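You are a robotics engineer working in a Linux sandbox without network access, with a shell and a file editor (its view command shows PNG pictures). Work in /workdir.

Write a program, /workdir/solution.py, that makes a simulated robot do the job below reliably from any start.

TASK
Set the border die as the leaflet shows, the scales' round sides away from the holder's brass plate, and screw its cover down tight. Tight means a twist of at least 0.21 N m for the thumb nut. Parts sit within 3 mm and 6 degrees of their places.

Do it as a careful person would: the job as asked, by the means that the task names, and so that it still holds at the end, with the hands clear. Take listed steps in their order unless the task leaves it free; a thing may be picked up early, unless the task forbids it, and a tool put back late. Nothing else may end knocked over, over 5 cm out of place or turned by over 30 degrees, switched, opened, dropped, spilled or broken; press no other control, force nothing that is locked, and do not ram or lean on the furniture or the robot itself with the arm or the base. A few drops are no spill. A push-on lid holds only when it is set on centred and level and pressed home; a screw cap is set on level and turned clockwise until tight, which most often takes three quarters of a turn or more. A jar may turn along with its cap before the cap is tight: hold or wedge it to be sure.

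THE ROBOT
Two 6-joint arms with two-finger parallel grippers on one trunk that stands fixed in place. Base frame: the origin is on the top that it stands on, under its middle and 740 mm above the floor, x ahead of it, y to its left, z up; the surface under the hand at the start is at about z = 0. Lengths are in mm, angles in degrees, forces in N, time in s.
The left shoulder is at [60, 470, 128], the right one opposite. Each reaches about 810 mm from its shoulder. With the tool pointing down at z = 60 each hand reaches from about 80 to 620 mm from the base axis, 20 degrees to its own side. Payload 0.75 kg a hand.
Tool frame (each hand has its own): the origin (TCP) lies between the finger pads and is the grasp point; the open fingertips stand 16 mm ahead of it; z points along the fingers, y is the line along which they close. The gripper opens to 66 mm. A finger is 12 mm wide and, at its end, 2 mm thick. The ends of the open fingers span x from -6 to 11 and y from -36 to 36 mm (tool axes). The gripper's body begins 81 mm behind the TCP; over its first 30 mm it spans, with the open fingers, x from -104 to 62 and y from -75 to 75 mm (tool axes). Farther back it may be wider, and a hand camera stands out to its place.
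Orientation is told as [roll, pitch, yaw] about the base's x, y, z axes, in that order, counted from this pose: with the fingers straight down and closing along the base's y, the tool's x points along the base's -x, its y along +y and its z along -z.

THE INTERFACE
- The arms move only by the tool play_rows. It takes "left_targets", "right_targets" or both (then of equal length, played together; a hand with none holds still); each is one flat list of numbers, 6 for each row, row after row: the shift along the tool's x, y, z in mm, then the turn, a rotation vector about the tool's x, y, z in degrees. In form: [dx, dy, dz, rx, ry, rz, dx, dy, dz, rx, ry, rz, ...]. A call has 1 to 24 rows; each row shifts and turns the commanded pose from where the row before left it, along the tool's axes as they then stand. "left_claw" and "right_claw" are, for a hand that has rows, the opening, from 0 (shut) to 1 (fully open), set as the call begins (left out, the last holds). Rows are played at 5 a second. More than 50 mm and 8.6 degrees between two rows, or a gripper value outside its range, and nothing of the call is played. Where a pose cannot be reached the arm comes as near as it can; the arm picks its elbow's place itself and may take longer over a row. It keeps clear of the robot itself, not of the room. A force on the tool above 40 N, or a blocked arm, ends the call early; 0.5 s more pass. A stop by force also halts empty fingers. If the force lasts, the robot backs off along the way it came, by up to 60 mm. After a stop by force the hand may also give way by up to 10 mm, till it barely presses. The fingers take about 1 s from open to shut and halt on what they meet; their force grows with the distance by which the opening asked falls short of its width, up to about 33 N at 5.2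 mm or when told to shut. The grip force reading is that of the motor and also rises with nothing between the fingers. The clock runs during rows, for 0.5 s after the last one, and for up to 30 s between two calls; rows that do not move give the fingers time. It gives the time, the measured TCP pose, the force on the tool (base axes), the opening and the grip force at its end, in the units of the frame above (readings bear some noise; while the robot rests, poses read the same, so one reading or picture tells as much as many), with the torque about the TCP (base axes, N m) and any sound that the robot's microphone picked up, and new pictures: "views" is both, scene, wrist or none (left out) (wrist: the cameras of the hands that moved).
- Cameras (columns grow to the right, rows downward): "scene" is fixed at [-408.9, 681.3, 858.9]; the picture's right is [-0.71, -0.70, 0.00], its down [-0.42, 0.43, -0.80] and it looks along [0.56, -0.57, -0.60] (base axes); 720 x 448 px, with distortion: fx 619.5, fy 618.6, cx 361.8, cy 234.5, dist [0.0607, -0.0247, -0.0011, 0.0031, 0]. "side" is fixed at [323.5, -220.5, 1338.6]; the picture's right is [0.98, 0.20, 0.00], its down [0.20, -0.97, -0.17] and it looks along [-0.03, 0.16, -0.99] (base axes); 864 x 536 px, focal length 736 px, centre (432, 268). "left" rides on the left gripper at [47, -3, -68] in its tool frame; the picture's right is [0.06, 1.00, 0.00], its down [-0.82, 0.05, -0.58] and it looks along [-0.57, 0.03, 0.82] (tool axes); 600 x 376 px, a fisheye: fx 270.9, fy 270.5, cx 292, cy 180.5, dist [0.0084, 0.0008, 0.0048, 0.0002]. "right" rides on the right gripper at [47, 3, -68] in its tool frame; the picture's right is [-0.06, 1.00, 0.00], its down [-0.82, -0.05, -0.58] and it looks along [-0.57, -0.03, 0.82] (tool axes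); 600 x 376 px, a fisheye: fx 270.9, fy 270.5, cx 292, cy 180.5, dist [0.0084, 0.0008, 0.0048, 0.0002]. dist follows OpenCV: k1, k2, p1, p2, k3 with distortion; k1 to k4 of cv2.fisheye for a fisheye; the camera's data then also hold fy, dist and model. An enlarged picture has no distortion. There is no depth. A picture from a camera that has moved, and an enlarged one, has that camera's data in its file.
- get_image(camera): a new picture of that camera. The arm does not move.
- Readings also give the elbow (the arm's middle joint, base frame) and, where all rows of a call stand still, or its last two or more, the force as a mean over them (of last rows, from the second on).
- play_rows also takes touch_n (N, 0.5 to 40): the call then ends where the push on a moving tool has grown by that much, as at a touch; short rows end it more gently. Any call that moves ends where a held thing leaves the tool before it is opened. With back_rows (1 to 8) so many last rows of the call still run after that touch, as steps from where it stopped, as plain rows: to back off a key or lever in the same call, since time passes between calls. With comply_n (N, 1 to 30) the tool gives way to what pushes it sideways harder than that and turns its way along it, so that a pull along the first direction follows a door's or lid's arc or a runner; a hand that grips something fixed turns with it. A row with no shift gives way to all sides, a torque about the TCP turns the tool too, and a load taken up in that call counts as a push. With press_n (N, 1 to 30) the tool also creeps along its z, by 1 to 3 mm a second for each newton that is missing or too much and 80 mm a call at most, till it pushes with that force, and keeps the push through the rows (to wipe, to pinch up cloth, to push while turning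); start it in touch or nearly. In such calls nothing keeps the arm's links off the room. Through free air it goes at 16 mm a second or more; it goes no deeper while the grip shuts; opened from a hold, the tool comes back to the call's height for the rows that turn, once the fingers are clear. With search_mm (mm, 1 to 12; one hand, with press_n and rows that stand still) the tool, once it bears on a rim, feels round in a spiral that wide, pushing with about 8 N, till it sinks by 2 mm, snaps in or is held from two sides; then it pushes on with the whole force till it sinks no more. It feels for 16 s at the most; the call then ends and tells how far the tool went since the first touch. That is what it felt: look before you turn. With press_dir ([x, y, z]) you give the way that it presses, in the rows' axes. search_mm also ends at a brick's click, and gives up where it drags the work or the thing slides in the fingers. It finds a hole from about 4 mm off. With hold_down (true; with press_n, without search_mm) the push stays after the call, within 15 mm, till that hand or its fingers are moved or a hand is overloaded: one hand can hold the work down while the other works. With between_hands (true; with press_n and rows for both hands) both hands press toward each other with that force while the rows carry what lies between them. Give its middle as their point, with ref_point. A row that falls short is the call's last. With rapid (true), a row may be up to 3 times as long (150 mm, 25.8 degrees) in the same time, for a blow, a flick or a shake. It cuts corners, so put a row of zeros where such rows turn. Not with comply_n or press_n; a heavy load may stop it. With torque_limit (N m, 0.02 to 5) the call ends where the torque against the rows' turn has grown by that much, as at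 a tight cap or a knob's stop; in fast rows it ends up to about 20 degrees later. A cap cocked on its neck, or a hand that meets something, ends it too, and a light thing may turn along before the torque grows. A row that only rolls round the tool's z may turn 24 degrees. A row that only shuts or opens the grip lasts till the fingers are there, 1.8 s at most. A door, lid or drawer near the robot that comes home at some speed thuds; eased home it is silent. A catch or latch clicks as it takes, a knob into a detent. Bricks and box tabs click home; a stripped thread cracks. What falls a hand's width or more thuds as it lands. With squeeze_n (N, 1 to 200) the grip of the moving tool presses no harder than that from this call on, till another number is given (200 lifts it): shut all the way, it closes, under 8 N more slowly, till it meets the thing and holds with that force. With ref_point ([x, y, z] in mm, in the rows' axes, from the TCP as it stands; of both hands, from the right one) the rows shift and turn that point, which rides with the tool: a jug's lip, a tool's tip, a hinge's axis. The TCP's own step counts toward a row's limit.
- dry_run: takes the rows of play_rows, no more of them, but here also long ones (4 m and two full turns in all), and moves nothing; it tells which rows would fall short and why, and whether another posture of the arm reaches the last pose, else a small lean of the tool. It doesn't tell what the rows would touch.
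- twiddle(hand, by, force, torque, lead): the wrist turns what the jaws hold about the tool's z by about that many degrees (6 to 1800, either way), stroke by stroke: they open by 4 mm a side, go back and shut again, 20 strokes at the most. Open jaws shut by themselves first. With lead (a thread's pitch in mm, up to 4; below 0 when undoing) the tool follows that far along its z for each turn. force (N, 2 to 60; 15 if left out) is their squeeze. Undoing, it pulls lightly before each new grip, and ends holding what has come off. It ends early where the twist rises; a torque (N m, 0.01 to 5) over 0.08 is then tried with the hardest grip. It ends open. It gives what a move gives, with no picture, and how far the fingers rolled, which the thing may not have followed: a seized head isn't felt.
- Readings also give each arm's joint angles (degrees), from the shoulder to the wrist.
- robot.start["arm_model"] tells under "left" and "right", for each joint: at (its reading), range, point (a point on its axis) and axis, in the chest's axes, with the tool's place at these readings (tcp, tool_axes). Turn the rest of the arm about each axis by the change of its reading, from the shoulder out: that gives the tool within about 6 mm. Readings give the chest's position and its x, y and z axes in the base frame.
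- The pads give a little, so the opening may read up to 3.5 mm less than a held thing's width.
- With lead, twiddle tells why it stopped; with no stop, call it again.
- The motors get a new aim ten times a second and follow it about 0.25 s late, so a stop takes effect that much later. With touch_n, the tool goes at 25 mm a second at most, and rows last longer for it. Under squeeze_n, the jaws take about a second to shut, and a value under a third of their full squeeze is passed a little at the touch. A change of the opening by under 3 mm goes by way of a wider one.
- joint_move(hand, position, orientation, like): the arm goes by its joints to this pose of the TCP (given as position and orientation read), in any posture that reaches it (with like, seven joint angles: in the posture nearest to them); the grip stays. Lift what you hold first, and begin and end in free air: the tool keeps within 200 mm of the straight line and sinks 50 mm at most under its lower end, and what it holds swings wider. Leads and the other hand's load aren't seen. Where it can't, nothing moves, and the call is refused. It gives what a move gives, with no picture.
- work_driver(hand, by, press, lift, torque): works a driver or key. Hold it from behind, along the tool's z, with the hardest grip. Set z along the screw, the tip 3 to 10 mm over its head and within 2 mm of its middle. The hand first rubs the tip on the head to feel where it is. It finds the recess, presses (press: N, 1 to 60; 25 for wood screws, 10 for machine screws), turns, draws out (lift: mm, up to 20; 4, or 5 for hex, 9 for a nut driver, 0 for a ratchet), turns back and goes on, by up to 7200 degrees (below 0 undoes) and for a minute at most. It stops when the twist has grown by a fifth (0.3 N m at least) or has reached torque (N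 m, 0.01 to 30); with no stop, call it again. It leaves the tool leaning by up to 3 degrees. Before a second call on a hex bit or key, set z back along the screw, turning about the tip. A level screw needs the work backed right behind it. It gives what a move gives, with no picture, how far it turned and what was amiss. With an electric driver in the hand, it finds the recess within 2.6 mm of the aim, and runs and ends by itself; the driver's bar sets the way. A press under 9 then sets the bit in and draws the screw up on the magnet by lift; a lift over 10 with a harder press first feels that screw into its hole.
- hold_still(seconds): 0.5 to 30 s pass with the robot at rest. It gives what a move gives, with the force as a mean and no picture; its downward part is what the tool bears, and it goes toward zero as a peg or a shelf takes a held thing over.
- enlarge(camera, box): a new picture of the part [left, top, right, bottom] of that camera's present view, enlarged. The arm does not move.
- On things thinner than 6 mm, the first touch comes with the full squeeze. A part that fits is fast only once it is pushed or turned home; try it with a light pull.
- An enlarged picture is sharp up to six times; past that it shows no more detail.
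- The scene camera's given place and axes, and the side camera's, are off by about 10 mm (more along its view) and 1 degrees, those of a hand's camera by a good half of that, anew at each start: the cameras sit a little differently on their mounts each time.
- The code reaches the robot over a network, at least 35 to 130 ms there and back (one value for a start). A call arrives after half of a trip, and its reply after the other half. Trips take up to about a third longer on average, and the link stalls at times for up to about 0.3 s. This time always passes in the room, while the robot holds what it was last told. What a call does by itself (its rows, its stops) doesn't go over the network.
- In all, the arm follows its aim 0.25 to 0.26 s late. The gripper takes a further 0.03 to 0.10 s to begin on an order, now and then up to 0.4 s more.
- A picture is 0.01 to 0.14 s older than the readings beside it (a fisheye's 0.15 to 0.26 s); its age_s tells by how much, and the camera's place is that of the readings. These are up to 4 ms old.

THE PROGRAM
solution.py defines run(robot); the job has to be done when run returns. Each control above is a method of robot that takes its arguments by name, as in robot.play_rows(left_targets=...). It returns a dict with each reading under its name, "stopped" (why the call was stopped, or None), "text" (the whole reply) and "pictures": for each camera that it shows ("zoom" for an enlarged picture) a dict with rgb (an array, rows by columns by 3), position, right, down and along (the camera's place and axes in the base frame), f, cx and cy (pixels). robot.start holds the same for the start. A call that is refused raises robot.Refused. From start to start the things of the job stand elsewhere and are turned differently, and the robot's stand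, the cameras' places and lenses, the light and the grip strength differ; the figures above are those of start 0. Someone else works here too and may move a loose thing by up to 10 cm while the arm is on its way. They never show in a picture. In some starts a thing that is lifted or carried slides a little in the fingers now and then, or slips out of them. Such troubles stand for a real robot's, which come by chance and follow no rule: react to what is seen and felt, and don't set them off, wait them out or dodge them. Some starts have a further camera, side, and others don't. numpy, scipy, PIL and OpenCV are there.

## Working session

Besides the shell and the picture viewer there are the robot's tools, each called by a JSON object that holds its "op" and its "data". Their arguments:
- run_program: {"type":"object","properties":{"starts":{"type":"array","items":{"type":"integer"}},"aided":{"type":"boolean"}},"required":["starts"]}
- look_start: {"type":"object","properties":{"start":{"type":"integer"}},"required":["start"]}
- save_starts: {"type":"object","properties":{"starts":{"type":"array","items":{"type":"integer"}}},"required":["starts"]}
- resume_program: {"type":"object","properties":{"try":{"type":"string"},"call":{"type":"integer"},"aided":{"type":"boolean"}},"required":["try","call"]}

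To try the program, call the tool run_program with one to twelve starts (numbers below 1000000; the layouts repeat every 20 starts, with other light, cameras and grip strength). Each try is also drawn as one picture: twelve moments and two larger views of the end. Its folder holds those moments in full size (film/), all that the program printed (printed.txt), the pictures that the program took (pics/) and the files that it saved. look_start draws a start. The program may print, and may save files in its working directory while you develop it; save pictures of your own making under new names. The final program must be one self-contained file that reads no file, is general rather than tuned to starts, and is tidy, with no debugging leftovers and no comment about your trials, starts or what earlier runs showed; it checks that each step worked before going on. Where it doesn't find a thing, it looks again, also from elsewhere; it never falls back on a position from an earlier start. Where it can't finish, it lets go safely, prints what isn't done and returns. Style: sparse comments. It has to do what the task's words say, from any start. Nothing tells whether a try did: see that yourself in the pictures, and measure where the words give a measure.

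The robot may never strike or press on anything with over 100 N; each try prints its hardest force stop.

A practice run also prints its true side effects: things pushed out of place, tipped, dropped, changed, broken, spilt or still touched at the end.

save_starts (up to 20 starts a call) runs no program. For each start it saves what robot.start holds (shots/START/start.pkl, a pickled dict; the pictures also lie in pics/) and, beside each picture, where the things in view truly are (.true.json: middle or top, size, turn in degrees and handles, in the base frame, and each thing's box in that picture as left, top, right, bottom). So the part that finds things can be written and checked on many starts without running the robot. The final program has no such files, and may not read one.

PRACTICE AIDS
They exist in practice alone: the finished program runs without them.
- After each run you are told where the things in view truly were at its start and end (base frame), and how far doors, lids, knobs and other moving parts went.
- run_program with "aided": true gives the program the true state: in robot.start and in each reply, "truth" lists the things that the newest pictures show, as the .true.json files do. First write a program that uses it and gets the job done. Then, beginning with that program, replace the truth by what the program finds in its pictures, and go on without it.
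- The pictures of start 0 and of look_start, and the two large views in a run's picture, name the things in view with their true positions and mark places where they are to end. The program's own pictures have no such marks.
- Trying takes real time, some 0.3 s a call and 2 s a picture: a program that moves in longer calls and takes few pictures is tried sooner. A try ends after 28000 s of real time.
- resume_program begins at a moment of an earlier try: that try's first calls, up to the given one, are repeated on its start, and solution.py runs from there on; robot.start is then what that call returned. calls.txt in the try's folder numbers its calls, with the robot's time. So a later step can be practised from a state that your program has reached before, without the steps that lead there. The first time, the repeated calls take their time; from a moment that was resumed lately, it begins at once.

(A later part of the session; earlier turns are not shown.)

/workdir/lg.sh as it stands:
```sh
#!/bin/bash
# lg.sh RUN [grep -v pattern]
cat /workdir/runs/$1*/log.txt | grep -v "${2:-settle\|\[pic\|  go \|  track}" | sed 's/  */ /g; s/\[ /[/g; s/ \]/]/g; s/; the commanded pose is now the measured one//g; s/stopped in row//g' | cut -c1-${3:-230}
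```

```bash
cd /workdir; cat /tmp/t55.txt | tail -20; ./lg.sh 026_start60 | tail -60; grep 'TROUBLE\|DOUBT\|missing' runs/026*/log.txt | cut -c1-220
```

```text
False 251 blue any [ 262. -332.] axis [-0.7  0.7]  to grip or se 0s
False 300 blue any [464. 212.] axis [-0.6 -0.8]  to grip or se 0s
False 409 nut any [475.  96.] axis [0.2 0.9]  to grip or se 0s
up 136 136 [  0 128   8]
edge 143 143 [ 0  0 76 67]
any 128 131 [ 0  0 79 49]
 holder [0.39 -0.39 0.3 -0.28 -0.1 -0.08]
SITS cover 0.95 [0.59 -0.38 0.74 -0.77 -0.14 0.14] 0.62
== checkpoint setting_the_cover 303 cpu 73.64
plan nut left 1.3 0 True [300.85 125.75 60.18] 0.0
 look nut 0.76 [-0.38 -1.71 2.08] 0.0 0.0
plan nut left 0.1 0 True [300.85 125.75 60.18] 0.0
 held 0.74 17 [-0.42 0.23 1.2 -0.03 0.13 0.26] [0.04 0.58 18.71]
 grip 28.8 31.1
 held 0.9 2 [-0.1 -0.11 -0.08 -0.09 0.05 0.02] [0.07 -0.08 18.72]
 held 0.79 17 [-0.06 -0.03 0.09 0.14 -0.25 0.01] [-0.02 -0.13 18.8]
 holder [-1.01 0.43 0.24 0.14 0.19 0.14]
 depth [0.25 0.23 -9.72 -0.03 -0.16 -0.14] [-1.2, 1.4, -1.1]
 depth [0.19 0.22 0.7 -0.02 -0.06 -0.03] [-0.1, 0.0, 1.8]
 holder [-0.02 -0.08 0.26 0.21 -0.17 0.03]
SITS nut 0.88 [-0.24 0.26 1.55 -0.52 -0.52 0.01] 0.99
 holder [0.01 -0.2 0.1 0.17 -0.15 0.01]
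 stroke 47.46 [0.36 -0.13 0.07] [0.28, -0.08, 0.09] 28.8
 stroke 46.31 [-0.02 -0.13 -1.74] [0.06, -0.08, 0.1] 28.8
 stroke 45.17 [-0.56 0.44 -2.06] [0.09, -0.23, 0.1] 28.4
 stroke 44.03 [0.4 -0.53 -2.43] [0.06, 0.09, 0.13] 28.8
 stroke 42.89 [-0.55 0.35 -2.66] [0.21, -0.13, 0.07] 28.8
 stroke 41.74 [-0.52 0.36 -2.54] [-0.05, -0.06, 0.1] 28.8
 holder [0.1 0.71 -0.31 0.24 -0.05 0.13]
SITS nut 0.93 [-0.02 0.21 0.32 -0.19 -0.31 -0.02] 0.99
plan nut right 1.3 0 True [299.02 -69.37 60.46] 0.0
 look nut 0.8 [1.19 0.44 0.01] 0.0 0.0
plan nut right 0.1 0 True [299.02 -69.37 60.46] 0.0
 held 0.75 17 [-0.04 0.33 -0.11 0.25 0.66 -0.31] [-0.24 0.49 18.05]
 grip 28.8 31.0
 held 0.64 17 [-0.13 0.1 0.06 -0.02 0.22 -0.02] [-0.63 0.13 18.22]
 [373 stopped:  9 (right hand): the held thing left the tool]
TROUBLE a part slipped out of the fingers
 holder [0.88 0.29 -0.33 -0.19 -0.13 -0.13]
found tray 0.89 [379.59 521.68 20.38] 0.0 0.54
found tumbler 0.73 [227.45 -412.4 28.61] 0.0 0.1
found nut 0.81 [373.78 -275.49 14.03] 179.08 -124.88
TROUBLE no way was found to bring the nut part to its place
 holder [-1.25 0.14 0.23 -0.17 0.73 -0.12]
found tray 0.89 [379.32 522.14 20.21] 0.0 -0.13
found tumbler 0.76 [228.75 -416.95 29.69] 0.0 0.26
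found nut 0.83 [375.03 -276.23 11.35] 179.79 -170.81
TROUBLE no way was found to bring the nut part to its place
 holder [0.77 -0.27 0.08 -0.2 0.19 0.19]
found tray 0.89 [379.24 522.04 20.03] 0.0 0.12
found tumbler 0.73 [227.01 -413.83 28.52] 0.0 0.57
found nut 0.81 [374.35 -275.53 13.67] 179.52 -92.66
TROUBLE no way was found to bring the nut part to its place
 holder [-0.26 -0.24 -0.03 -0.31 0.56 -0.08]
found tray 0.89 [379.3 522.12 19.8] 0.0 0.34
found tumbler 0.82 [226.53 -416.59 26.92] 0.0 0.18
found nut 0.81 [375. -276.11 10.95] 179.34 -22.17
TROUBLE no way was found to bring the nut part to its place
 holder [-0.05 0.41 -0.02 -0.17 0.3 0.02]
found tray 0.89 [379.55 521.52 19.74] 0.0 0.36
found tumbler 0.68 [226.77 -415.28 27.67] 0.0 0.38
found tumbler 0.58 [230.3 -328.87 30.92] 0.0 0.01
found nut 0.71 [298.71 -485.3 12.8] 0.0 0.0
plan nut right 1.3 0 True [298.92 -69.05 60.39] 0.0
TROUBLE the nut part is not where it was
STOPPED the nut part is not where it was
runs/026_start60/log.txt:TROUBLE a part slipped out of the fingers
runs/026_start60/log.txt:TROUBLE a part slipped out of the fingers
runs/026_start60/log.txt:TROUBLE no way was found to bring the nut part to its place
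runs/026_start60/log.txt:TROUBLE no way was found to bring the nut part to its place
runs/026_start60/log.txt:TROUBLE no way was found to bring the nut part to its place
runs/026_start60/log.txt:TROUBLE no way was found to bring the nut part to its place
runs/026_start60/log.txt:TROUBLE the nut part is not where it was
runs/026_start65/log.txt:TROUBLE a part slipped out of the fingers
runs/026_start69/log.txt:TROUBLE the fingers met something on the way to a part
runs/026_start69/log.txt:TROUBLE the nut part is not where it was
runs/026_start69/log.txt:TROUBLE the nut part was not gripped squarely
runs/026_start69/log.txt:missing ['nut']
runs/026_start69/log.txt:missing ['nut']
runs/026_start69/log.txt:missing ['nut']
runs/026_start69/log.txt:TROUBLE no nut part was found
runs/026_start69/log.txt:TROUBLE the fingers met something on the way to a part
runs/026_start69/log.txt:TROUBLE the nut part is not where it was
runs/026_start69/log.txt:missing ['nut']
runs/026_start69/log.txt:missing ['nut']
runs/026_start69/log.txt:missing ['nut']
runs/026_start69/log.txt:TROUBLE no nut part was found
runs/026_start71/log.txt:TROUBLE the fingers met something on the way to a part
runs/026_start74/log.txt:TROUBLE a part slipped out of the fingers
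runs/026_start74/log.txt:TROUBLE no way was found to grip or set the red part
runs/026_start74/log.txt:TROUBLE no way was found to grip or set the red part
```

```bash
cd /workdir; wc src/*.py; cat src/p1.py src/p2.py src/p3.py
```

```text
  310  1521 10747 src/p1.py
  231  1739 12660 src/p2.py
  231  1468 11515 src/p3.py
  349  2511 20272 src/p4.py
  164  1269  9201 src/p5.py
  611  3586 30621 src/p6.py
 1896 12094 95016 total
"""Sets the border die: six dies into the holder, the cover over them, both thumb nuts tight.

All measuring is done with the hand cameras, by fitting edge models of the parts to enlarged
pictures. Views of the holder calibrate each arm. Lengths are in mm, angles in radians, and
poses are 4 x 4 matrices.
"""
from contextlib import contextmanager
from functools import cached_property

import cv2
import numpy as np
from numpy.linalg import inv, norm
from scipy.spatial.transform import Rotation

DEG = np.pi / 180
EX, EY, EZ = np.eye(3)
DOWN = np.diag([-1.0, 1.0, -1.0])

# The holder's frame: origin on the board under its middle, x away from the brass plate.
ORDER = ("red", "blue", "green", "yellow", "blue", "red")
POCKETS = (65.0, 39.0, 13.0, -13.0, -39.0, -65.0)
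STUDS = (98.0, -98.0)
BOARD_TOP = 12.0
RIM, POCKET_FLOOR, STUD_TOP = 23.0, 10.0, 59.0
SHOULDER, DIE_TOP = 23.0, 46.0
COVER_TOP, NUT_TOP = 8.6, 26.0
COVER_SEAT = POCKET_FLOOR + SHOULDER
NUT_SEAT = COVER_SEAT + COVER_TOP
THREAD, PITCH = 7.0, 1.25  # a nut drops over its stud and then screws down this far

# Parts of a hand camera's picture to enlarge.
WIDE, MIDDLE, NEAR, WHOLE = (100, 0, 500, 150), (150, 0, 450, 188), (180, 0, 420, 190), (140, 60, 460, 340)


# ---------------------------------------------------------------- poses

def pose(p=(0, 0, 0), R=np.eye(3)):
    T = np.eye(4)
    T[:3, :3], T[:3, 3] = R, p
    return T


def rot(v):
    return cv2.Rodrigues(np.asarray(v, float))[0]


def rotvec(R):
    return Rotation.from_matrix(R).as_rotvec()


def shift(x=0.0, y=0.0, z=0.0):
    return pose((x, y, z))


def turn(v):
    return pose(R=rot(v))


def twist(d):
    return pose(d[:3], rot(d[3:]))


def untwist(T):
    return np.r_[T[:3, 3], rotvec(T[:3, :3])]


def apply(T, X):
    return np.asarray(X, float) @ T[:3, :3].T + T[:3, 3]


def unit(v):
    return v / (norm(v, axis=-1, keepdims=True) + 1e-12)


def squared(R):
    U, _, V = np.linalg.svd(R)
    return U @ V


def tilt(T):
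    return np.arccos(np.clip(T[2, 2], -1, 1))


def heading(T):
    return np.arctan2(T[1, 0] - T[0, 1], T[0, 0] + T[1, 1])


def spread(mm, deg):
    """Weights of a prior on a pose, from its standard deviations."""
    return np.diag(1 / np.r_[np.ones(3) * mm, np.ones(3) * deg * DEG] ** 2)


# ---------------------------------------------------------------- shapes

def rect(x0, x1, y0, y1):
    return np.array([[x0, y0], [x1, y0], [x1, y1], [x0, y1]], float)


def square(w, y=0.0):
    return rect(-w / 2, w / 2, y - w / 2, y + w / 2)


def circle(r, y=0.0, n=24):
    a = np.arange(n) * 2 * np.pi / n
    return np.c_[r * np.cos(a), y + r * np.sin(a)]


def corners(poly, *heights):
    return np.array([[x, y, z] for z in heights for x, y in poly])


def solid(poly, z0, z1):
    """The planes (normal, offset) of a prism."""
    d = unit(np.roll(poly, -1, 0) - poly)
    n = np.c_[d[:, 1], -d[:, 0]]
    return np.r_[np.c_[n, np.zeros(len(n)), (n * poly).sum(1)], [[0, 0, 1, z1], [0, 0, -1, -z0]]]


def moved(planes, T):
    normals = planes[:, :3] @ T[:3, :3].T
    return np.c_[normals, planes[:, 3] + normals @ T[:3, 3]]


def clearance(solids, points, margins=0.0):
    return min(((planes[:, :3] @ points.T - planes[:, 3:]).max(0) - margins).min() for planes in solids)


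def hidden(solids, eye, X, grow):
    out = np.zeros(len(X), bool)
    for planes in solids:
        d = (X - eye) @ planes[:, :3].T
        t = (planes[:, 3] + grow - planes[:, :3] @ eye) / np.where(abs(d) < 1e-9, 1e-9, d)
        out |= np.where(d < 0, t, 0).max(1).clip(0) < np.where(d >= 0, t, 1).min(1).clip(None, 1)
    return out


class Shape:
    """Convex solids, and samples of their edges: point, tangent, two face normals, weight, outline only."""

    def __init__(self, step):
        self.step, self.rows, self.solids, self.points = step, [], [], np.zeros((0, 3))

    def edge(self, a, b, n1=EZ, n2=EZ, weight=1.0, outline=False):
        a, b = np.array(a, float), np.array(b, float)
        n = max(1, round(norm(b - a) / self.step))
        for t in (np.arange(n) + 0.5) / n:
            self.rows.append(np.r_[a + t * (b - a), unit(b - a), n1, n2, weight, outline])

    def rim(self, poly, z, weight=1.0, facing=EZ):
        for a, b in zip(poly, np.roll(poly, -1, 0)):
            self.edge([*a, z], [*b, z], facing, facing, weight)
        return self

    def prism(self, poly, z0, z1, top=1.0, side=1.0, foot=1.0):
        planes = solid(poly, z0, z1)
        normals = planes[:-2, :3]
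        for a, b, n, m in zip(poly, np.roll(poly, -1, 0), normals, np.roll(normals, 1, 0)):
            if top:
                self.edge([*a, z1], [*b, z1], n, EZ, top)
            if foot:
                self.edge([*a, z0], [*b, z0], n, -EZ, foot)
            if side:
                self.edge([*a, z0], [*a, z1], n, m, side, len(poly) > 8)
        self.solids.append(planes)
        self.points = np.r_[self.points, corners(poly, z0, z1)]
        return self

    @cached_property
    def table(self):
        return np.array(self.rows)

    @cached_property
    def middle(self):
        return (self.points.min(0) + self.points.max(0)) / 2

    @cached_property
    def radius(self):
        return norm(self.points - self.middle, axis=1).max()


def joined(things):
    """One shape made of several, each at its pose."""
    whole = Shape(0)
    for shape, T in things:
        t = shape.table
        directions = (t[:, 3:12].reshape(-1, 3) @ T[:3, :3].T).reshape(-1, 9)
        whole.rows += list(np.c_[apply(T, t[:, :3]), directions, t[:, 12:]])
        whole.solids += [moved(planes, T) for planes in shape.solids]
        whole.points = np.r_[whole.points, apply(T, shape.points)]
    return whole


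def lowest(shape, R):
    return (shape.points @ R[2]).min()


def holder_shape():
    s = Shape(4).prism(rect(-23.95, 23.95, -116, 116), 0.4, RIM - 0.1, foot=0.4)
    s.prism(rect(-25.3, -15, -40, 40), 1, 23.7, foot=0, side=0)
    for y in POCKETS:
        s.rim(square(20.86, y), RIM - 0.1)
    for y in STUDS:
        s.prism(circle(3.9, y, 16), RIM, STUD_TOP - 0.5, top=0.15, foot=0)
    return s


def cover_shape():
    s = Shape(4).prism(rect(-18.85, 18.85, -113.9, 113.9), 0.2, 8.8, foot=0.6)
    s.solids = [solid(bar * side, 0.2, 8.8) for side in (1, -1)
                for bar in (rect(8.8, 18.85, -114, 114), rect(-18.85, 18.85, 74.2, 114))]
    for side in (1, -1):
        s.rim(circle(4.8, STUDS[0] * side, 12), 8.8)
        s.edge([-18, 82.2 * side, 8.8], [18, 82.2 * side, 8.8])
        for z, weight in ((8.8, 1), (0.2, 0.6)):
            s.edge([8.8 * side, -74, z], [8.8 * side, 74, z], weight=weight)
            s.edge([-8, 74.2 * side, z], [8, 74.2 * side, z], weight=6)
    return s


HEAD = corners(square(15.4), SHOULDER, 44.7)
FOOT = corners(square(19.5), 0.3, 22.7)
ARC = np.linspace(0, np.pi, 11)
EMBLEMS = {"red": np.c_[6.75 * np.cos(ARC), 11.1 * np.sin(ARC) - 5.3][:, ::-1] * [1, -1],
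           "blue": circle(6.2, 0, 16), "yellow": circle(6.9, 0, 4), "green": circle(5.0, 0, 8)}


def die_shape(kind):
    """The scale's round side is along x."""
    s = Shape(2).prism(square(19.5), 0.3, 22.7, 0.5, 0.5, 0.5).prism(square(15.4), 22.7, 44.7)
    if kind == "green":
        return s.rim(circle(1, 0, 16) * np.tile([[6.9], [3.3]], (8, 1)), DIE_TOP, 0.6)
    s.prism(EMBLEMS[kind], 44.7, DIE_TOP, side=0, foot=0.4)
    if kind == "blue":
        s.rim(circle(3.75, 0, 10), DIE_TOP)
    return s


def paint_spots(kind):
    """Spots on a die's head: point, normal, and whether the white emblem is there."""
    spots = []
    for x, y in np.ndindex(13, 13):
        x, y = x - 6.0, y - 6.0
        inside = cv2.pointPolygonTest(EMBLEMS[kind].astype(np.float32), (x, y), True)
        inside = {"blue": min(inside, np.hypot(x, y) - 3.75), "green": inside - 1.2 * np.sign(inside) * min(
            abs(inside) / 1.2, 1)}.get(kind, inside)
        if abs(inside) > 0.7:
            spots.append([x, y, DIE_TOP - 0.3, 0, 0, 1, inside > 0])
    for k, y, z in np.ndindex(4, 5, 7):
        R = rot(k * np.pi / 2 * EZ)
        spots.append([*R @ [7.7, 3 * y - 6, 27 + 2.5 * z], *R[:, 0], 0])
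    return np.array(spots)


def nut_shape():
    s = Shape(2).prism(circle(14.8), 14.6, 25, top=0, side=0.7, foot=0.35).prism(circle(8.7), 0.3, 14.6, top=0)
    for a, b in zip(circle(14.15), np.roll(circle(14.15), -1, 0)):
        s.edge([*a, NUT_TOP], [*b, NUT_TOP], unit(np.r_[a + b, 0]))
    s.points = np.r_[s.points, corners(circle(14.15), NUT_TOP)]
    return s.rim(circle(4.25, 0, 14), 25.2, 2).rim(circle(4.5, 0, 14), 0.3, 2, -EZ)


def knurl_shape():
    s = Shape(2.5)
    for x, y in circle(1, 0, 36):
        s.edge([14.8 * x, 14.8 * y, 16], [14.8 * x, 14.8 * y, 24], [x, y, 0])
    return s


def finger_outline(width, side):
    """What the hand's camera sees of one finger, from its root round the tip and back."""
    points = np.array([[-25.7, 6.6, -50], [-1.6, 0, 16.1], [8.4, 0, 16], [8.4, 1.6, 16], [12.6, 11.2, -5.3],
                       [19.5, 26, -40]])
    return (points + [0, width / 2 - 0.13, 0]) * [1, side, 1]


def finger_shape(width):
    s = Shape(1.5)
    for side in (-1, 1):
        points = finger_outline(width, side)[:5]
        points[0] += 0.3 * (points[1] - points[0])
            s.edge(a, b, -EZ, -EZ)
    return s


def block(near, far, step):
    """Points that fill a tapering block, given by (x0, x1, y0, y1, z) of its two ends."""
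    layers = np.linspace(near, far, int(abs(far[4] - near[4]) / step) + 2)
    return np.array([[x, y, z] for x0, x1, y0, y1, z in layers for x in np.linspace(x0, x1, int((x1 - x0) / step) + 2)
                     for y in np.linspace(y0, y1, int((y1 - y0) / step) + 2)])


FINGER_SECTIONS = (-1.6, 8.4, 0, 1.6, 16), (-9, 12.6, 0, 11.2, -5), (-22, 20, 4, 26, -40), (-30, 33, 6, 26, -58)
FINGER = np.concatenate([block(a, b, step) for a, b, step in zip(FINGER_SECTIONS, FINGER_SECTIONS[1:], (6, 11, 14))])
PALM = np.concatenate([block((*section, z0), (*section, z1), 17) for section, z0, z1 in (
    ((-36, 30, -78, 78), -81, -97), ((36, 66, -20, 20), -70, -103), ((-120, -40, -22, 22), -103, -153),
    ((-33, 33, -33, 33), -115, -250))])


def hand_points(width):
    finger = FINGER + [0, width / 2, 0]
    return np.r_[finger, finger * [1, -1, 1], PALM]


HOLDER, KNURL = holder_shape(), knurl_shape()
SPOTS = {kind: paint_spots(kind) for kind in EMBLEMS}
SHAPES = {kind: die_shape(kind) for kind in EMBLEMS} | {
    "nut": nut_shape(), "cover": cover_shape(), "tumbler": Shape(3).prism(circle(24), 0, 58, side=0.3, foot=0),
    "tray": Shape(5).prism(circle(161, 0, 40), 0, 41, side=0, foot=0)}
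BATTENS = [solid(rect(54, 110, y - 6, y + 6), 0, BOARD_TOP + 8) for y in (-80, 80)]  # in the board's frame


# ---------------------------------------------------------------- pictures

HUES = {"red": (-2, 15, 0.45), "yellow": (52, 11, 0.58), "green": (130, 40, 0.23), "blue": (218, 26, 0.3)}


def doubled(n):
    return np.c_[n[:, 0] ** 2 - n[:, 1] ** 2, 2 * n[:, 0] * n[:, 1]]


class View:
    """A pinhole picture. `pose` is the camera's; fits work on poses of parts in the camera's frame."""

    def __init__(self, rgb, f, centre, camera, free=None):
        self.rgb, self.f, self.centre, self.pose = rgb, f, np.array(centre, float), camera
        self.free = np.ones(rgb.shape[:2], np.uint8) if free is None else free
        self.found = {}

    @cached_property
    def tone(self):
        return cv2.GaussianBlur(np.log(self.rgb.astype(np.float32) + 25), (0, 0), 0.8)

    @cached_property
    def grain(self):
        """Each pixel's edge direction, doubled, with a length that saturates for a clear edge."""
        gx, gy = cv2.Sobel(self.tone, -1, 1, 0) / 8, cv2.Sobel(self.tone, -1, 0, 1) / 8
        xx, yy, xy = (gx * gx).sum(2), (gy * gy).sum(2), (gx * gy).sum(2)
        field = np.dstack([xx - yy, 2 * xy]) * (self.free / (xx + yy + 0.05 ** 2))[..., None]
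        return cv2.GaussianBlur(field.astype(np.float32), (0, 0), 1.0)

    @cached_property
    def hsv(self):
        return cv2.cvtColor(cv2.GaussianBlur(self.rgb.astype(np.float32), (0, 0), 0.7) + 2, cv2.COLOR_RGB2HSV)

    def pixel(self, X):
        return X[..., :2] / np.maximum(X[..., 2:], 1) * self.f + self.centre

    def project(self, X):
        return self.pixel(apply(inv(self.pose), X))

    def ray(self, u):
        d = (np.asarray(u, float) - self.centre) / self.f
        return unit(np.concatenate([d, np.ones(d.shape[:-1] + (1,))], -1) @ self.pose[:3, :3].T)

    def on_plane(self, u, z):
        d = self.ray(u)
        return self.pose[:3, 3] + d * (z - self.pose[2, 3]) / np.minimum(d[..., 2:], -0.05)

    def shows(self, u, margin=3):
        h, w = self.free.shape
        x, y = np.clip(u, 0, [w - 1, h - 1]).astype(int).T
        return (u > margin).all(-1) & (u < [w - 1 - margin, h - 1 - margin]).all(-1) & (self.free[y, x] > 0)

    def mask_fingers(self, mount, width):
        for side in (-1, 1):
            points = finger_outline(width, side)
            points = np.r_[points, [points[-1] + [0, 150 * side, 0], points[0] + [0, 150 * side, 0]]]
            outline = np.round(self.pixel(apply(inv(mount), points))).astype(np.int32)
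            cv2.fillPoly(self.free, [outline], 0)
            cv2.polylines(self.free, [outline], True, 0, 9)

    def from_above(self, z, scale, half):
        """The picture as a camera at the same place, looking straight down, would take it."""
        camera = pose(self.pose[:3, 3], DOWN)
        f, n = scale * (camera[2, 3] - z), int(2 * half * scale)
        K = np.array([[self.f, 0, self.centre[0]], [0, self.f, self.centre[1]], [0, 0, 1]])
        H = K @ self.pose[:3, :3].T @ DOWN @ inv([[f, 0, n / 2], [0, f, n / 2], [0, 0, 1]])
        rgb = cv2.GaussianBlur(self.rgb, (0, 0), max(0.3, 0.5 * self.f / f))
        rgb = cv2.warpPerspective(rgb, H, (n, n), flags=cv2.INTER_LINEAR | cv2.WARP_INVERSE_MAP)
        free = cv2.warpPerspective(self.free, H, (n, n), flags=cv2.INTER_NEAREST | cv2.WARP_INVERSE_MAP)
        free[np.tensordot(H[2, 1::-1], np.indices((n, n)), 1) + H[2, 2] < 0.1] = 0
        return View(rgb, f, (n / 2, n / 2), camera, cv2.erode(free, np.ones((7, 7))))

    def samples(self, shape, T, others=(), anywhere=False):
        t, eye = shape.table, inv(T)[:3, 3]
        first, second = (((eye - t[:, :3]) * t[:, k:k + 3]).sum(1) > 0 for k in (6, 9))
        t = t[np.where(t[:, 13] > 0, first != second, first | second)]
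        X = apply(T, t[:, :3])
        t = t[(X[:, 2] > 20) & (anywhere | self.shows(self.pixel(X)))]
        t = t[~hidden(shape.solids, eye, t[:, :3], -0.15)]
        for other, place in others:
            t = t[~hidden(other.solids, inv(place)[:3, 3], apply(inv(place) @ T, t[:, :3]), 0.8)]
        return t

    def lines(self, t, T):
        X = apply(T, t[:, :3])
< truncated lines 405-493 >
...:3]) * spots[:, 3:6]).sum(1) - 0.2).clip(0) * self.shows(self.pixel(X))
        weight *= ~hidden(SHAPES[kind].solids[:1], eye, spots[:, :3], 0.5)
        for other, place in others:
            weight *= ~hidden(other.solids, inv(place)[:3, 3], apply(inv(place), X), 0.8)
        x, y = np.round(self.pixel(X[weight > 0])).astype(int).T
        weight, white = weight[weight > 0], spots[weight > 0, 6] > 0
        right = np.where(white, self.painted[kind][y, x] == 0, self.tinted(kind, x, y))
        return np.prod([(weight[k] @ right[k] + share * prior) / (weight[k].sum() + prior)
                        for k, prior, share in ((white, 4, 1), (~white, 0.5, 0.6))])

    def spin(self, kind, T, others=()):
        """Of a red die's four quarter turns, the one that puts x along the scale's round side."""
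        turns = [T @ turn(k * np.pi / 2 * EZ) for k in range(4 if kind == "red" else 1)]
        return max(turns, key=lambda T: self.paint(kind, T, others))

    def knurl(self, T):
        """How well the picture's grain runs along the ribs of a nut at a pose."""
        t = KNURL.table
        _, u, _, n = self.lines(t, T)
        weight = ((unit(inv(T)[:3, 3] - t[:, :3]) * t[:, 6:9]).sum(1) - 0.25).clip(0) * self.shows(u)
        x, y = np.round(u[weight > 0]).astype(int).T
        return weight[weight > 0] @ (self.grain[y, x] * doubled(n[weight > 0])).sum(1) / (weight.sum() + 1)

    def clutter(self, point):
        """How many edges there are round a point; on a patterned surface any outline seems to fit."""
        u = self.pixel(point + corners(np.r_[circle(24, 0, 40), circle(28, 0, 40)], 0))
        x, y = np.round(u[self.shows(u)]).astype(int).T
        return norm(self.grain[y, x], axis=1).sum() / (len(x) + 1)

    def resting(self, shape, R, z, centre, u):
        """The pose of a shape that rests on height z, turned by R, with its point `centre` seen at pixel u."""
        return inv(self.pose) @ pose(self.on_plane(u, z - lowest(shape, R) + R[2] @ centre) - R @ centre, R)

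    def overlap(self, X, outline):
        hull = cv2.convexHull(self.pixel(X).astype(np.float32))
        common = cv2.intersectConvexConvex(hull, outline)[0]
        return common / (cv2.contourArea(hull) + cv2.contourArea(outline) - common)

    def sweep(self, shape, z, turns, scale, tiles=1, peaks=1, count=3, near=None, least=0.1):
        """Poses (best first) at which the shape may rest on height z, turned in one of the given ways."""
        above, half = self.from_above(z + 20, scale, 330), 280 / tiles
        span, found = int(half * scale) + 2, []
        middles = above.pose[:2, 3] + (2 * np.array(list(np.ndindex(tiles, tiles))) + 1 - tiles) * half
        for middle in middles if near is None else [near[:2]]:
            for R in turns:
                T = inv(above.pose) @ pose([*middle, z - lowest(shape, R)], R)
                scores = above.scores(above.samples(shape, T, anywhere=True), T, span)
                for _ in range(peaks):
                    _, best, _, at = cv2.minMaxLoc(scores)
                    found.append((best, above.pose @ above.shifted(shape, T, np.array(at) - span)))
                    cv2.circle(scores, at, int(15 * scale), 0, -1)
        kept = []
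        for best, T in sorted(found, key=lambda f: -f[0]):
            if best > least and len(kept) < count and sum(norm(T[:3, 3] - K[:3, 3]) < 25 for K in kept) < 3:
                kept.append(T)
        return [inv(self.pose) @ T for T in kept]


# ---------------------------------------------------------------- arms

class Trouble(Exception):
    """A step did not work; the caller may try it anew."""


class Arm:
    """One arm. Joint angles here are true ones: the readings plus the calibrated offsets."""

    JOINTS = [0, 1, 3, 4, 5, 6]
    RAISE = np.array([0, -1, 0, 0, 1, 0])

    def __init__(self, robot, name):
        self.robot, self.name, self.side = robot, name, 1 if name == "left" else -1
        start = robot.start
        model, chest = start["arm_model"][name], np.array(start["chest position"], float)
        self.zero, self.limits = (np.array(model[key])[self.JOINTS] * DEG for key in ("at", "range"))
        self.pivots = np.array(model["point"])[self.JOINTS] + chest
        self.axes = unit(np.array(model["axis"])[self.JOINTS])
        self.tool = pose(model["tcp"] + chest, squared(np.transpose(model["tool_axes"])))
        self.offset, self.sag, self.gains = np.zeros(6), np.zeros(6), np.ones(3)
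        self.lag = np.array([0.3, 0.75, 0.3, 0.1, 0.2, 0.2]) * DEG  # how far friction holds a joint off its aim
        self.idle = []  # the wrist's torque while it rolls with nothing in the fingers
        self.note(start)
        self.aim, self.synced = self.read, False
        picture = start["pictures"][name]
        camera = pose(picture["position"], squared(np.transpose([picture[k] for k in ("right", "down", "along")])))
        self.mount = self.finger_mount = self.given_mount = inv(self.fk(self.read)) @ camera

    def chain(self, q):
        R, t, axes, pivots = np.eye(3), np.zeros(3), [], []
        for axis, pivot, angle in zip(self.axes, self.pivots, q - self.zero):
            axes.append(R @ axis)
            pivots.append(R @ pivot + t)
            R = R @ rot(axis * angle)
            t = pivots[-1] - R @ pivot
        return pose(t, R) @ self.tool, np.array(axes), np.array(pivots)

    def fk(self, q):
        return self.chain(q)[0]

    def solve(self, T, q):
        for _ in range(25):
            now, axes, pivots = self.chain(q)
            error = np.r_[T[:3, 3] - now[:3, 3], 200 * rotvec(T[:3, :3] @ now[:3, :3].T)]
            if abs(error).max() < 0.01:
                return q
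            J = np.c_[np.cross(axes, now[:3, 3] - pivots), 200 * axes]
            step = np.linalg.solve(J @ J.T + 10 * np.eye(6), J @ error)
            q = q + step / max(1, abs(step).max() / 0.5)
        return None

    def ik(self, T):
        """Joint angles for a pose, or None where it lies too near the arm's limits."""
        wrist = apply(T, [0, 0, -200]) - self.pivots[1]
        if norm(wrist) > 599:
            return None
        q = np.array([np.arctan2(-self.side * wrist[1], wrist[0]), 0.5, 1.1, 0, 1.5, 0])
        q[5] = rotvec(self.fk(q)[:3, :3].T @ T[:3, :3]) @ self.tool[:3, :3].T @ self.axes[5]
        q = self.solve(T, q)
        if q is None:
            return None
        q = (q + np.pi) % (2 * np.pi) - np.pi
        read = q - self.offset
        inside = (read > self.limits[:, 0] + 4 * DEG).all() and (read < self.limits[:, 1] - 4 * DEG).all()
        return q if inside and read[2] > 16 * DEG and read[4] > 9 * DEG else None

    def note(self, reply):
        self.reply = reply
        angles = Rotation.from_euler("xyz", reply[self.name + "_orientation"], degrees=True)
        guess = np.array(reply[self.name + "_joint angles"])[self.JOINTS] * DEG
        q = self.solve(pose(reply[self.name + "_position"], angles.as_matrix() @ DOWN), guess)
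        self.read = guess if q is None else q
        self.width = reply[self.name + "_width"]
        return reply

    @property
    def q(self):
        return self.read + self.offset

    @property
    def pose(self):
        return self.fk(self.q)

    def play(self, aims, claw=None, **options):
        """Plays the rows that take the commanded joints through `aims`; returns why it stopped, if it did."""
        for first in range(0, len(aims), 24):
            poses = [self.fk(q) for q in [self.aim, *aims[first:first + 24]]]
            rows = [untwist(inv(a) @ b) / [1, 1, 1, DEG, DEG, DEG] for a, b in zip(poses, poses[1:])]
            call = {self.name + "_targets": np.round(rows, 5).ravel().tolist(), **options}
            if claw is not None:
                call[self.name + "_claw"] = float(np.clip(claw / 66, 0, 1))
            self.note(self.robot.play_rows(**call))
            self.aim = aims[first:first + 24][-1]
            stopped = self.reply["stopped"]
            if stopped:
                self.aim, self.synced = self.read - self.sag, False
            if stopped and "left the tool" in stopped:
                raise Trouble("a part slipped out of the fingers")
            if stopped:
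                return stopped
        return None

    def steps(self, path, mm):
        """Commanded joints, a row apart, along true joint angles; each joint is led by its lag."""
        aims, last = [self.aim], self.q
        for q in path:
            lead = self.lag * np.tanh((q - last) / (0.2 * self.lag))
            start, goal, last = aims[-1], q - self.offset - self.sag + lead, q
            poses = [self.fk(start + (goal - start) * k / 6) for k in range(7)]
            d = np.array([untwist(inv(a) @ b) for a, b in zip(poses, poses[1:])])
            n = int(6 * max(norm(d[:, :3], axis=1).max() / mm, norm(d[:, 3:], axis=1).max() / (7.5 * DEG))) + 1
            aims += [start + (goal - start) * (k + 1) / n for k in range(n)]
        return aims[1:]

    def follow(self, path, mm=35, learn=0.5, **options):
        aims, rest = self.steps(path, mm), path[-1] - self.offset - self.sag
        stopped = self.play(aims + [aims[-1]] * 2 + [(aims[-1] + rest) / 2, rest, rest], **options)
        if not stopped:
            self.sag = self.sag + learn * (self.q - path[-1])
        return stopped

    def glide(self, goals, mm, learn=0.0, **options):
        """Goes through poses along straight lines."""
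        path = [self.q]
        for start, goal in zip([self.pose, *goals], goals):
            d = untwist(inv(start) @ goal)
            n = int(max(norm(d[:3]) / 12, norm(d[3:]) / (6 * DEG))) + 1
            for k in range(n):
                path.append(self.solve(start @ twist(d * (k + 1) / n), path[-1]))
                if path[-1] is None:
                    raise Trouble("a pose is out of reach")
        return self.follow(path[1:], mm, learn, **options)

    def feel_to(self, goal, mm):
        """Glides to a pose with care; the joints' friction alone can set off one stop, so it takes two."""
        for _ in range(2):
            if not self.glide([goal], mm, 0.5, touch_n=8) or norm(self.pose[:3, 3] - goal[:3, 3]) < 6:
                return
        raise Trouble("the fingers met something on the way to a part")

    def settle(self, goal, across, along=2.0, point=(0, 0, 0), rounds=6):
        """Corrects the pose in free air until a point of the tool is near enough to its place."""
        for _ in range(rounds):
            error = apply(self.pose, point) - apply(goal, point)
            log("   settle", error, rotvec(self.pose[:3, :3] @ goal[:3, :3].T) / DEG)
            if norm(error[:2]) < across and abs(error[2]) < along and norm(untwist(inv(goal) @ self.pose)[3:]) < 0.5 * DEG:
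                break
            self.glide([goal], 10, 0.5)

    def sync(self):
        """Gives the robot's aim outright, since a stop leaves it at a place that is not told."""
        T, like, self.synced = self.fk(self.aim), np.insert(self.aim, 2, 0) / DEG, True
        angles = Rotation.from_matrix(T[:3, :3] @ DOWN).as_euler("xyz", degrees=True)
        self.note(self.robot.joint_move(hand=self.name, position=T[:3, 3].tolist(), orientation=angles.tolist(),
                                        like=like.tolist()))

    def measure_friction(self):
        self.sync()
        centre, behind = self.aim, []
        for sign in (1, -1, 1, -1):
            self.play([centre + sign * 1.8 * DEG * k for k in (0, 0.3, 0.55, 0.75, 0.9, 1, 1, 1)])
            behind.append(self.aim - self.read)
        self.sag = -np.mean(behind, axis=0)
        self.lag = (self.lag + 2 * np.clip([1, -1, 1, -1] @ np.array(behind) / 4, 0.1 * DEG, 1.6 * DEG)) / 3
        log("friction", self.name, np.array(behind) / DEG, self.sag / DEG, self.lag / DEG)

    def grip(self, width):
        self.play([self.aim] * 2, claw=width)

    @property
    def rolled(self):
        """The last joint's angle, counted clockwise."""
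        return -self.side * self.read[5]

    def roll(self, angle, pace, rest=0, **options):
        """Turns the last joint alone to an angle, by at most `pace` a row."""
        goal = np.r_[self.aim[:5], -self.side * angle]
        aims = np.linspace(self.aim, goal, int(abs(goal - self.aim)[5] / pace) + 2)[1:]
        return self.play([*aims, *[goal] * rest], **options)

    def strain(self, angle):
        """Rolls slowly on to an angle; returns the clockwise torque that the wrist then gives."""
        self.roll(angle, 3.5 * DEG, rest=1)
        return self.reply[self.name + "_torque"][2]

    def raised(self, q, height):
        """The posture with the hand lifted by the shoulder."""
        q = q + self.RAISE * max(height, 0) / max(norm((self.fk(q)[:3, 3] - self.pivots[1])[:2]), 250)
        return np.clip(q, *(self.limits.T + self.offset + [[4 * DEG], [-4 * DEG]]))

    def picture(self, box, masked=True):
        picture = self.robot.enlarge(camera=self.name, box=list(box))["pictures"]["zoom"]
        view = View((picture["rgb"] * self.gains).astype(np.uint8), picture["f"],
                    (picture["cx"] - 0.5, picture["cy"] - 0.5), self.pose @ self.mount)
        view.arm, view.read = self, self.read
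        if masked:
            view.mask_fingers(self.mount, self.width)
        return view


def calibrate(arms, sightings, holder):
    """Fits the arms' joint offsets and camera mounts, and the holder's place, to sightings of the holder."""
    size = 12 * len(arms) + 4
    each = np.r_[np.array([1.2, 1.5, 1.5, 2.5, 2.0, 2.0]) * DEG, [0.5] * 3, [0.25 * DEG] * 3]
    prior = 1 / np.r_[np.tile(each, len(arms)), 300, 300, 0.7, 3] ** 2
    for round_ in range(4):
        now = np.concatenate([np.r_[a.offset, untwist(a.mount @ inv(a.finger_mount))] for a in arms]
                             + [[0, 0, holder[2, 3] - BOARD_TOP, 0]])
        H, g = np.diag(prior), -prior * now
        for arm, read, seen, weights in sightings:
            tool, axes, pivots = arm.chain(read + arm.offset)
            place = tool @ arm.mount @ seen
            error = untwist(inv(place) @ holder)
            axes, pivots = np.r_[axes, tool[:3, :3].T], np.r_[pivots, [tool[:3, 3]] * 3]
            turns = np.c_[np.cross(axes, place[:3, 3] - pivots), axes]
            J, k = np.zeros((size, 6)), 12 * arms.index(arm)
            J[k:k + 6], J[k + 6:k + 9, :3], J[k + 9:k + 12] = turns[:6], tool[:3, :3].T, turns[6:]
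            J[-4:-1, :3], J[-1, 5] = -np.eye(3), -1
            J = (J.reshape(size, 2, 3) @ place[:3, :3]).reshape(size, 6)
            W = inv(inv(weights / 4 + spread(30, 10)) + inv(spread(0.6, 0.15)))
            if round_ > 1:
                W /= 1 + error @ W @ error / 25
            H, g = H + J @ W @ J.T, g + J @ W @ error
        step = np.linalg.solve(H, g)
        for arm, d in zip(arms, step[:-4].reshape(-1, 12)):
            arm.offset, arm.mount = arm.offset + d[:6], twist(d[6:]) @ arm.mount
        holder = shift(*step[-4:-1]) @ holder @ turn(step[-1] * EZ)
    return holder
```

```bash
cd /workdir; sed -n 92,185p src/p2.py
```

```text
    def scores(self, t, T, span):
        """How well edge samples agree with the picture, for shifts of up to `span` pixels."""
        if len(t) < 10:
            return np.zeros((2 * span + 1, 2 * span + 1), np.float32)
        _, u, _, n = self.lines(t, T)
        u = np.round(u).astype(int)
        low, size = u.min(0), np.ptp(u, axis=0) + 1
        pattern = np.zeros((size[1], size[0], 2), np.float32)
        np.add.at(pattern, tuple((u - low).T[::-1]), doubled(n) * t[:, 12:13] / t[:, 12].sum())
        move = np.array([[1, 0, span - low[0]], [0, 1, span - low[1]]], float)
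        field = cv2.warpAffine(self.grain, move, tuple(size + 2 * span), flags=cv2.INTER_NEAREST)
        return cv2.matchTemplate(field, pattern, cv2.TM_CCORR)

    def shifted(self, shape, T, pixels):
        return shift(*(pixels * apply(T, shape.table[:, :3].mean(0))[2] / self.f)) @ T

    def slide(self, shape, T, span, others=()):
        """The best score within `span` pixels, and the pose shifted there."""
        _, best, _, at = cv2.minMaxLoc(self.scores(self.samples(shape, T, others), T, span))
        return best, self.shifted(shape, T, np.array(at) - span)

    def match(self, t, T, reach):
        """For each sample, the offset to the nearest clear edge across it and that edge's strength."""
        X, u, d, n = self.lines(t, T)
        k = np.arange(-int(2.5 * reach) - 3, int(2.5 * reach) + 4.0)
        profile = sum(cv2.remap(self.tone, ((u + j * d)[:, None] + k[:, None] * n[:, None]).astype(np.float32),
                                None, cv2.INTER_LINEAR, borderMode=cv2.BORDER_REPLICATE) for j in (-2, 0, 2)) / 3
        g, k = norm(profile[:, 2:] - profile[:, :-2], axis=2), k[2:-2]
        a, b, c = g[:, :-2], g[:, 1:-1], g[:, 2:]
        strength = b ** 2 / (b ** 2 + 0.08 ** 2) * ((b >= a) & (b >= c))
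        i = (strength * (1 + 0.25 * np.minimum(b, 1)) * np.exp(-0.5 * (k / (1.5 * reach)) ** 2)).argmax(1)
        a, b, c, strength = (v[np.arange(len(i)), i] for v in (a, b, c, strength))
        return X, n, k[i] + np.clip(0.5 * (a - c) / np.minimum(a - 2 * b + c, -1e-6), -0.5, 0.5), strength

    def fit(self, shape, T, prior, reaches=(6, 4, 3, 2, 1.5, 1, 1), others=(), expected=None):
        """Returns the fitted pose, the share of edges that were found, and the fit's own weights."""
        expected = T if expected is None else expected
        quality, H = 0.0, np.zeros((6, 6))
        for reach in reaches:
            t = self.samples(shape, T, others)
            if len(t) < 12:
                return T, 0.0, np.zeros((6, 6))
            X, n, off, strength = self.match(t, T, reach)
            G = np.c_[n, -(n * X[:, :2]).sum(1) / X[:, 2]] * (self.f / X[:, 2:]) @ T[:3, :3]
            J = np.c_[G, np.cross(t[:, :3], G)]
            w = t[:, 12] * strength / (1 + (off / (0.7 * reach)) ** 2) / (4 * reach)
            H = (J.T * w) @ J
            T = T @ twist(np.linalg.solve(H + prior, J.T @ (w * off) + prior @ untwist(inv(T) @ expected)))
            length = t[:, 12] * norm(np.cross(unit(X), t[:, 3:6] @ T[:3, :3].T), axis=1)
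            quality = length @ (strength * (abs(off) < 1.5)) / length.sum()
        return T, quality, H

    def in_sight(self, shape, T, others):
        """The share of a shape's edges that nothing hides."""
        return len(self.samples(shape, T, others)) / (len(self.samples(shape, T, anywhere=True)) + 1)

    def colour(self, X):
        """The median colour at points given in the camera's frame."""
        u = self.pixel(X)
        x, y = np.round(u[self.shows(u, 1)]).astype(int).T
        return np.median(self.rgb[y, x], axis=0) + 1 if len(x) else np.ones(3)

    @cached_property
    def painted(self):
        h, s, v = cv2.split(self.hsv)
        return {kind: ((abs((h - hue + 180) % 360 - 180) < leeway) & (s > vivid) & (v > 28)) * self.free
                for kind, (hue, leeway, vivid) in HUES.items()}

    def tinted(self, kind, x, y):
        """How well pixels fit a die's paint, which may be washed out by glare or lie in deep shadow."""
        (hue, leeway, vivid), (h, s, v) = HUES[kind], self.hsv[y, x].T
        faint = (abs((h - hue + 180) % 360 - 180) < 1.4 * leeway) & (s > vivid - 0.2)
        return np.max([self.painted[kind][y, x], 0.8 * faint, 0.7 * (v < 30) * (kind in ("blue", "green"))], axis=0)

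    def patches(self, kind):
        """Convex outlines of the patches that have a die's colour."""
        mask = cv2.morphologyEx(self.painted[kind], cv2.MORPH_CLOSE, np.ones((3, 3)))
        outlines = cv2.findContours(cv2.medianBlur(mask, 3), cv2.RETR_EXTERNAL, cv2.CHAIN_APPROX_SIMPLE)[0]
        return [cv2.convexHull(c).astype(np.float32) for c in outlines if cv2.contourArea(c) > 40]

    def paint(self, kind, T, others=()):
        """How well the head's colour and the white emblem agree with a die's pose."""
        spots, eye = SPOTS[kind], inv(T)[:3, 3]
        X = apply(T, spots[:, :3])
        weight = ((unit(eye - spots[:, :3]) * spots[:, 3:6]).sum(1) - 0.2).clip(0) * self.shows(self.pixel(X))
        weight *= ~hidden(SHAPES[kind].solids[:1], eye, spots[:, :3], 0.5)
        for other, place in others:
            weight *= ~hidden(other.solids, inv(place)[:3, 3], apply(inv(place), X), 0.8)
        x, y = np.round(self.pixel(X[weight > 0])).astype(int).T
        weight, white = weight[weight > 0], spots[weight > 0, 6] > 0
        right = np.where(white, self.painted[kind][y, x] == 0, self.tinted(kind, x, y))
        return np.prod([(weight[k] @ right[k] + share * prior) / (weight[k].sum() + prior)
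                        for k, prior, share in ((white, 4, 1), (~white, 0.5, 0.6))])
```

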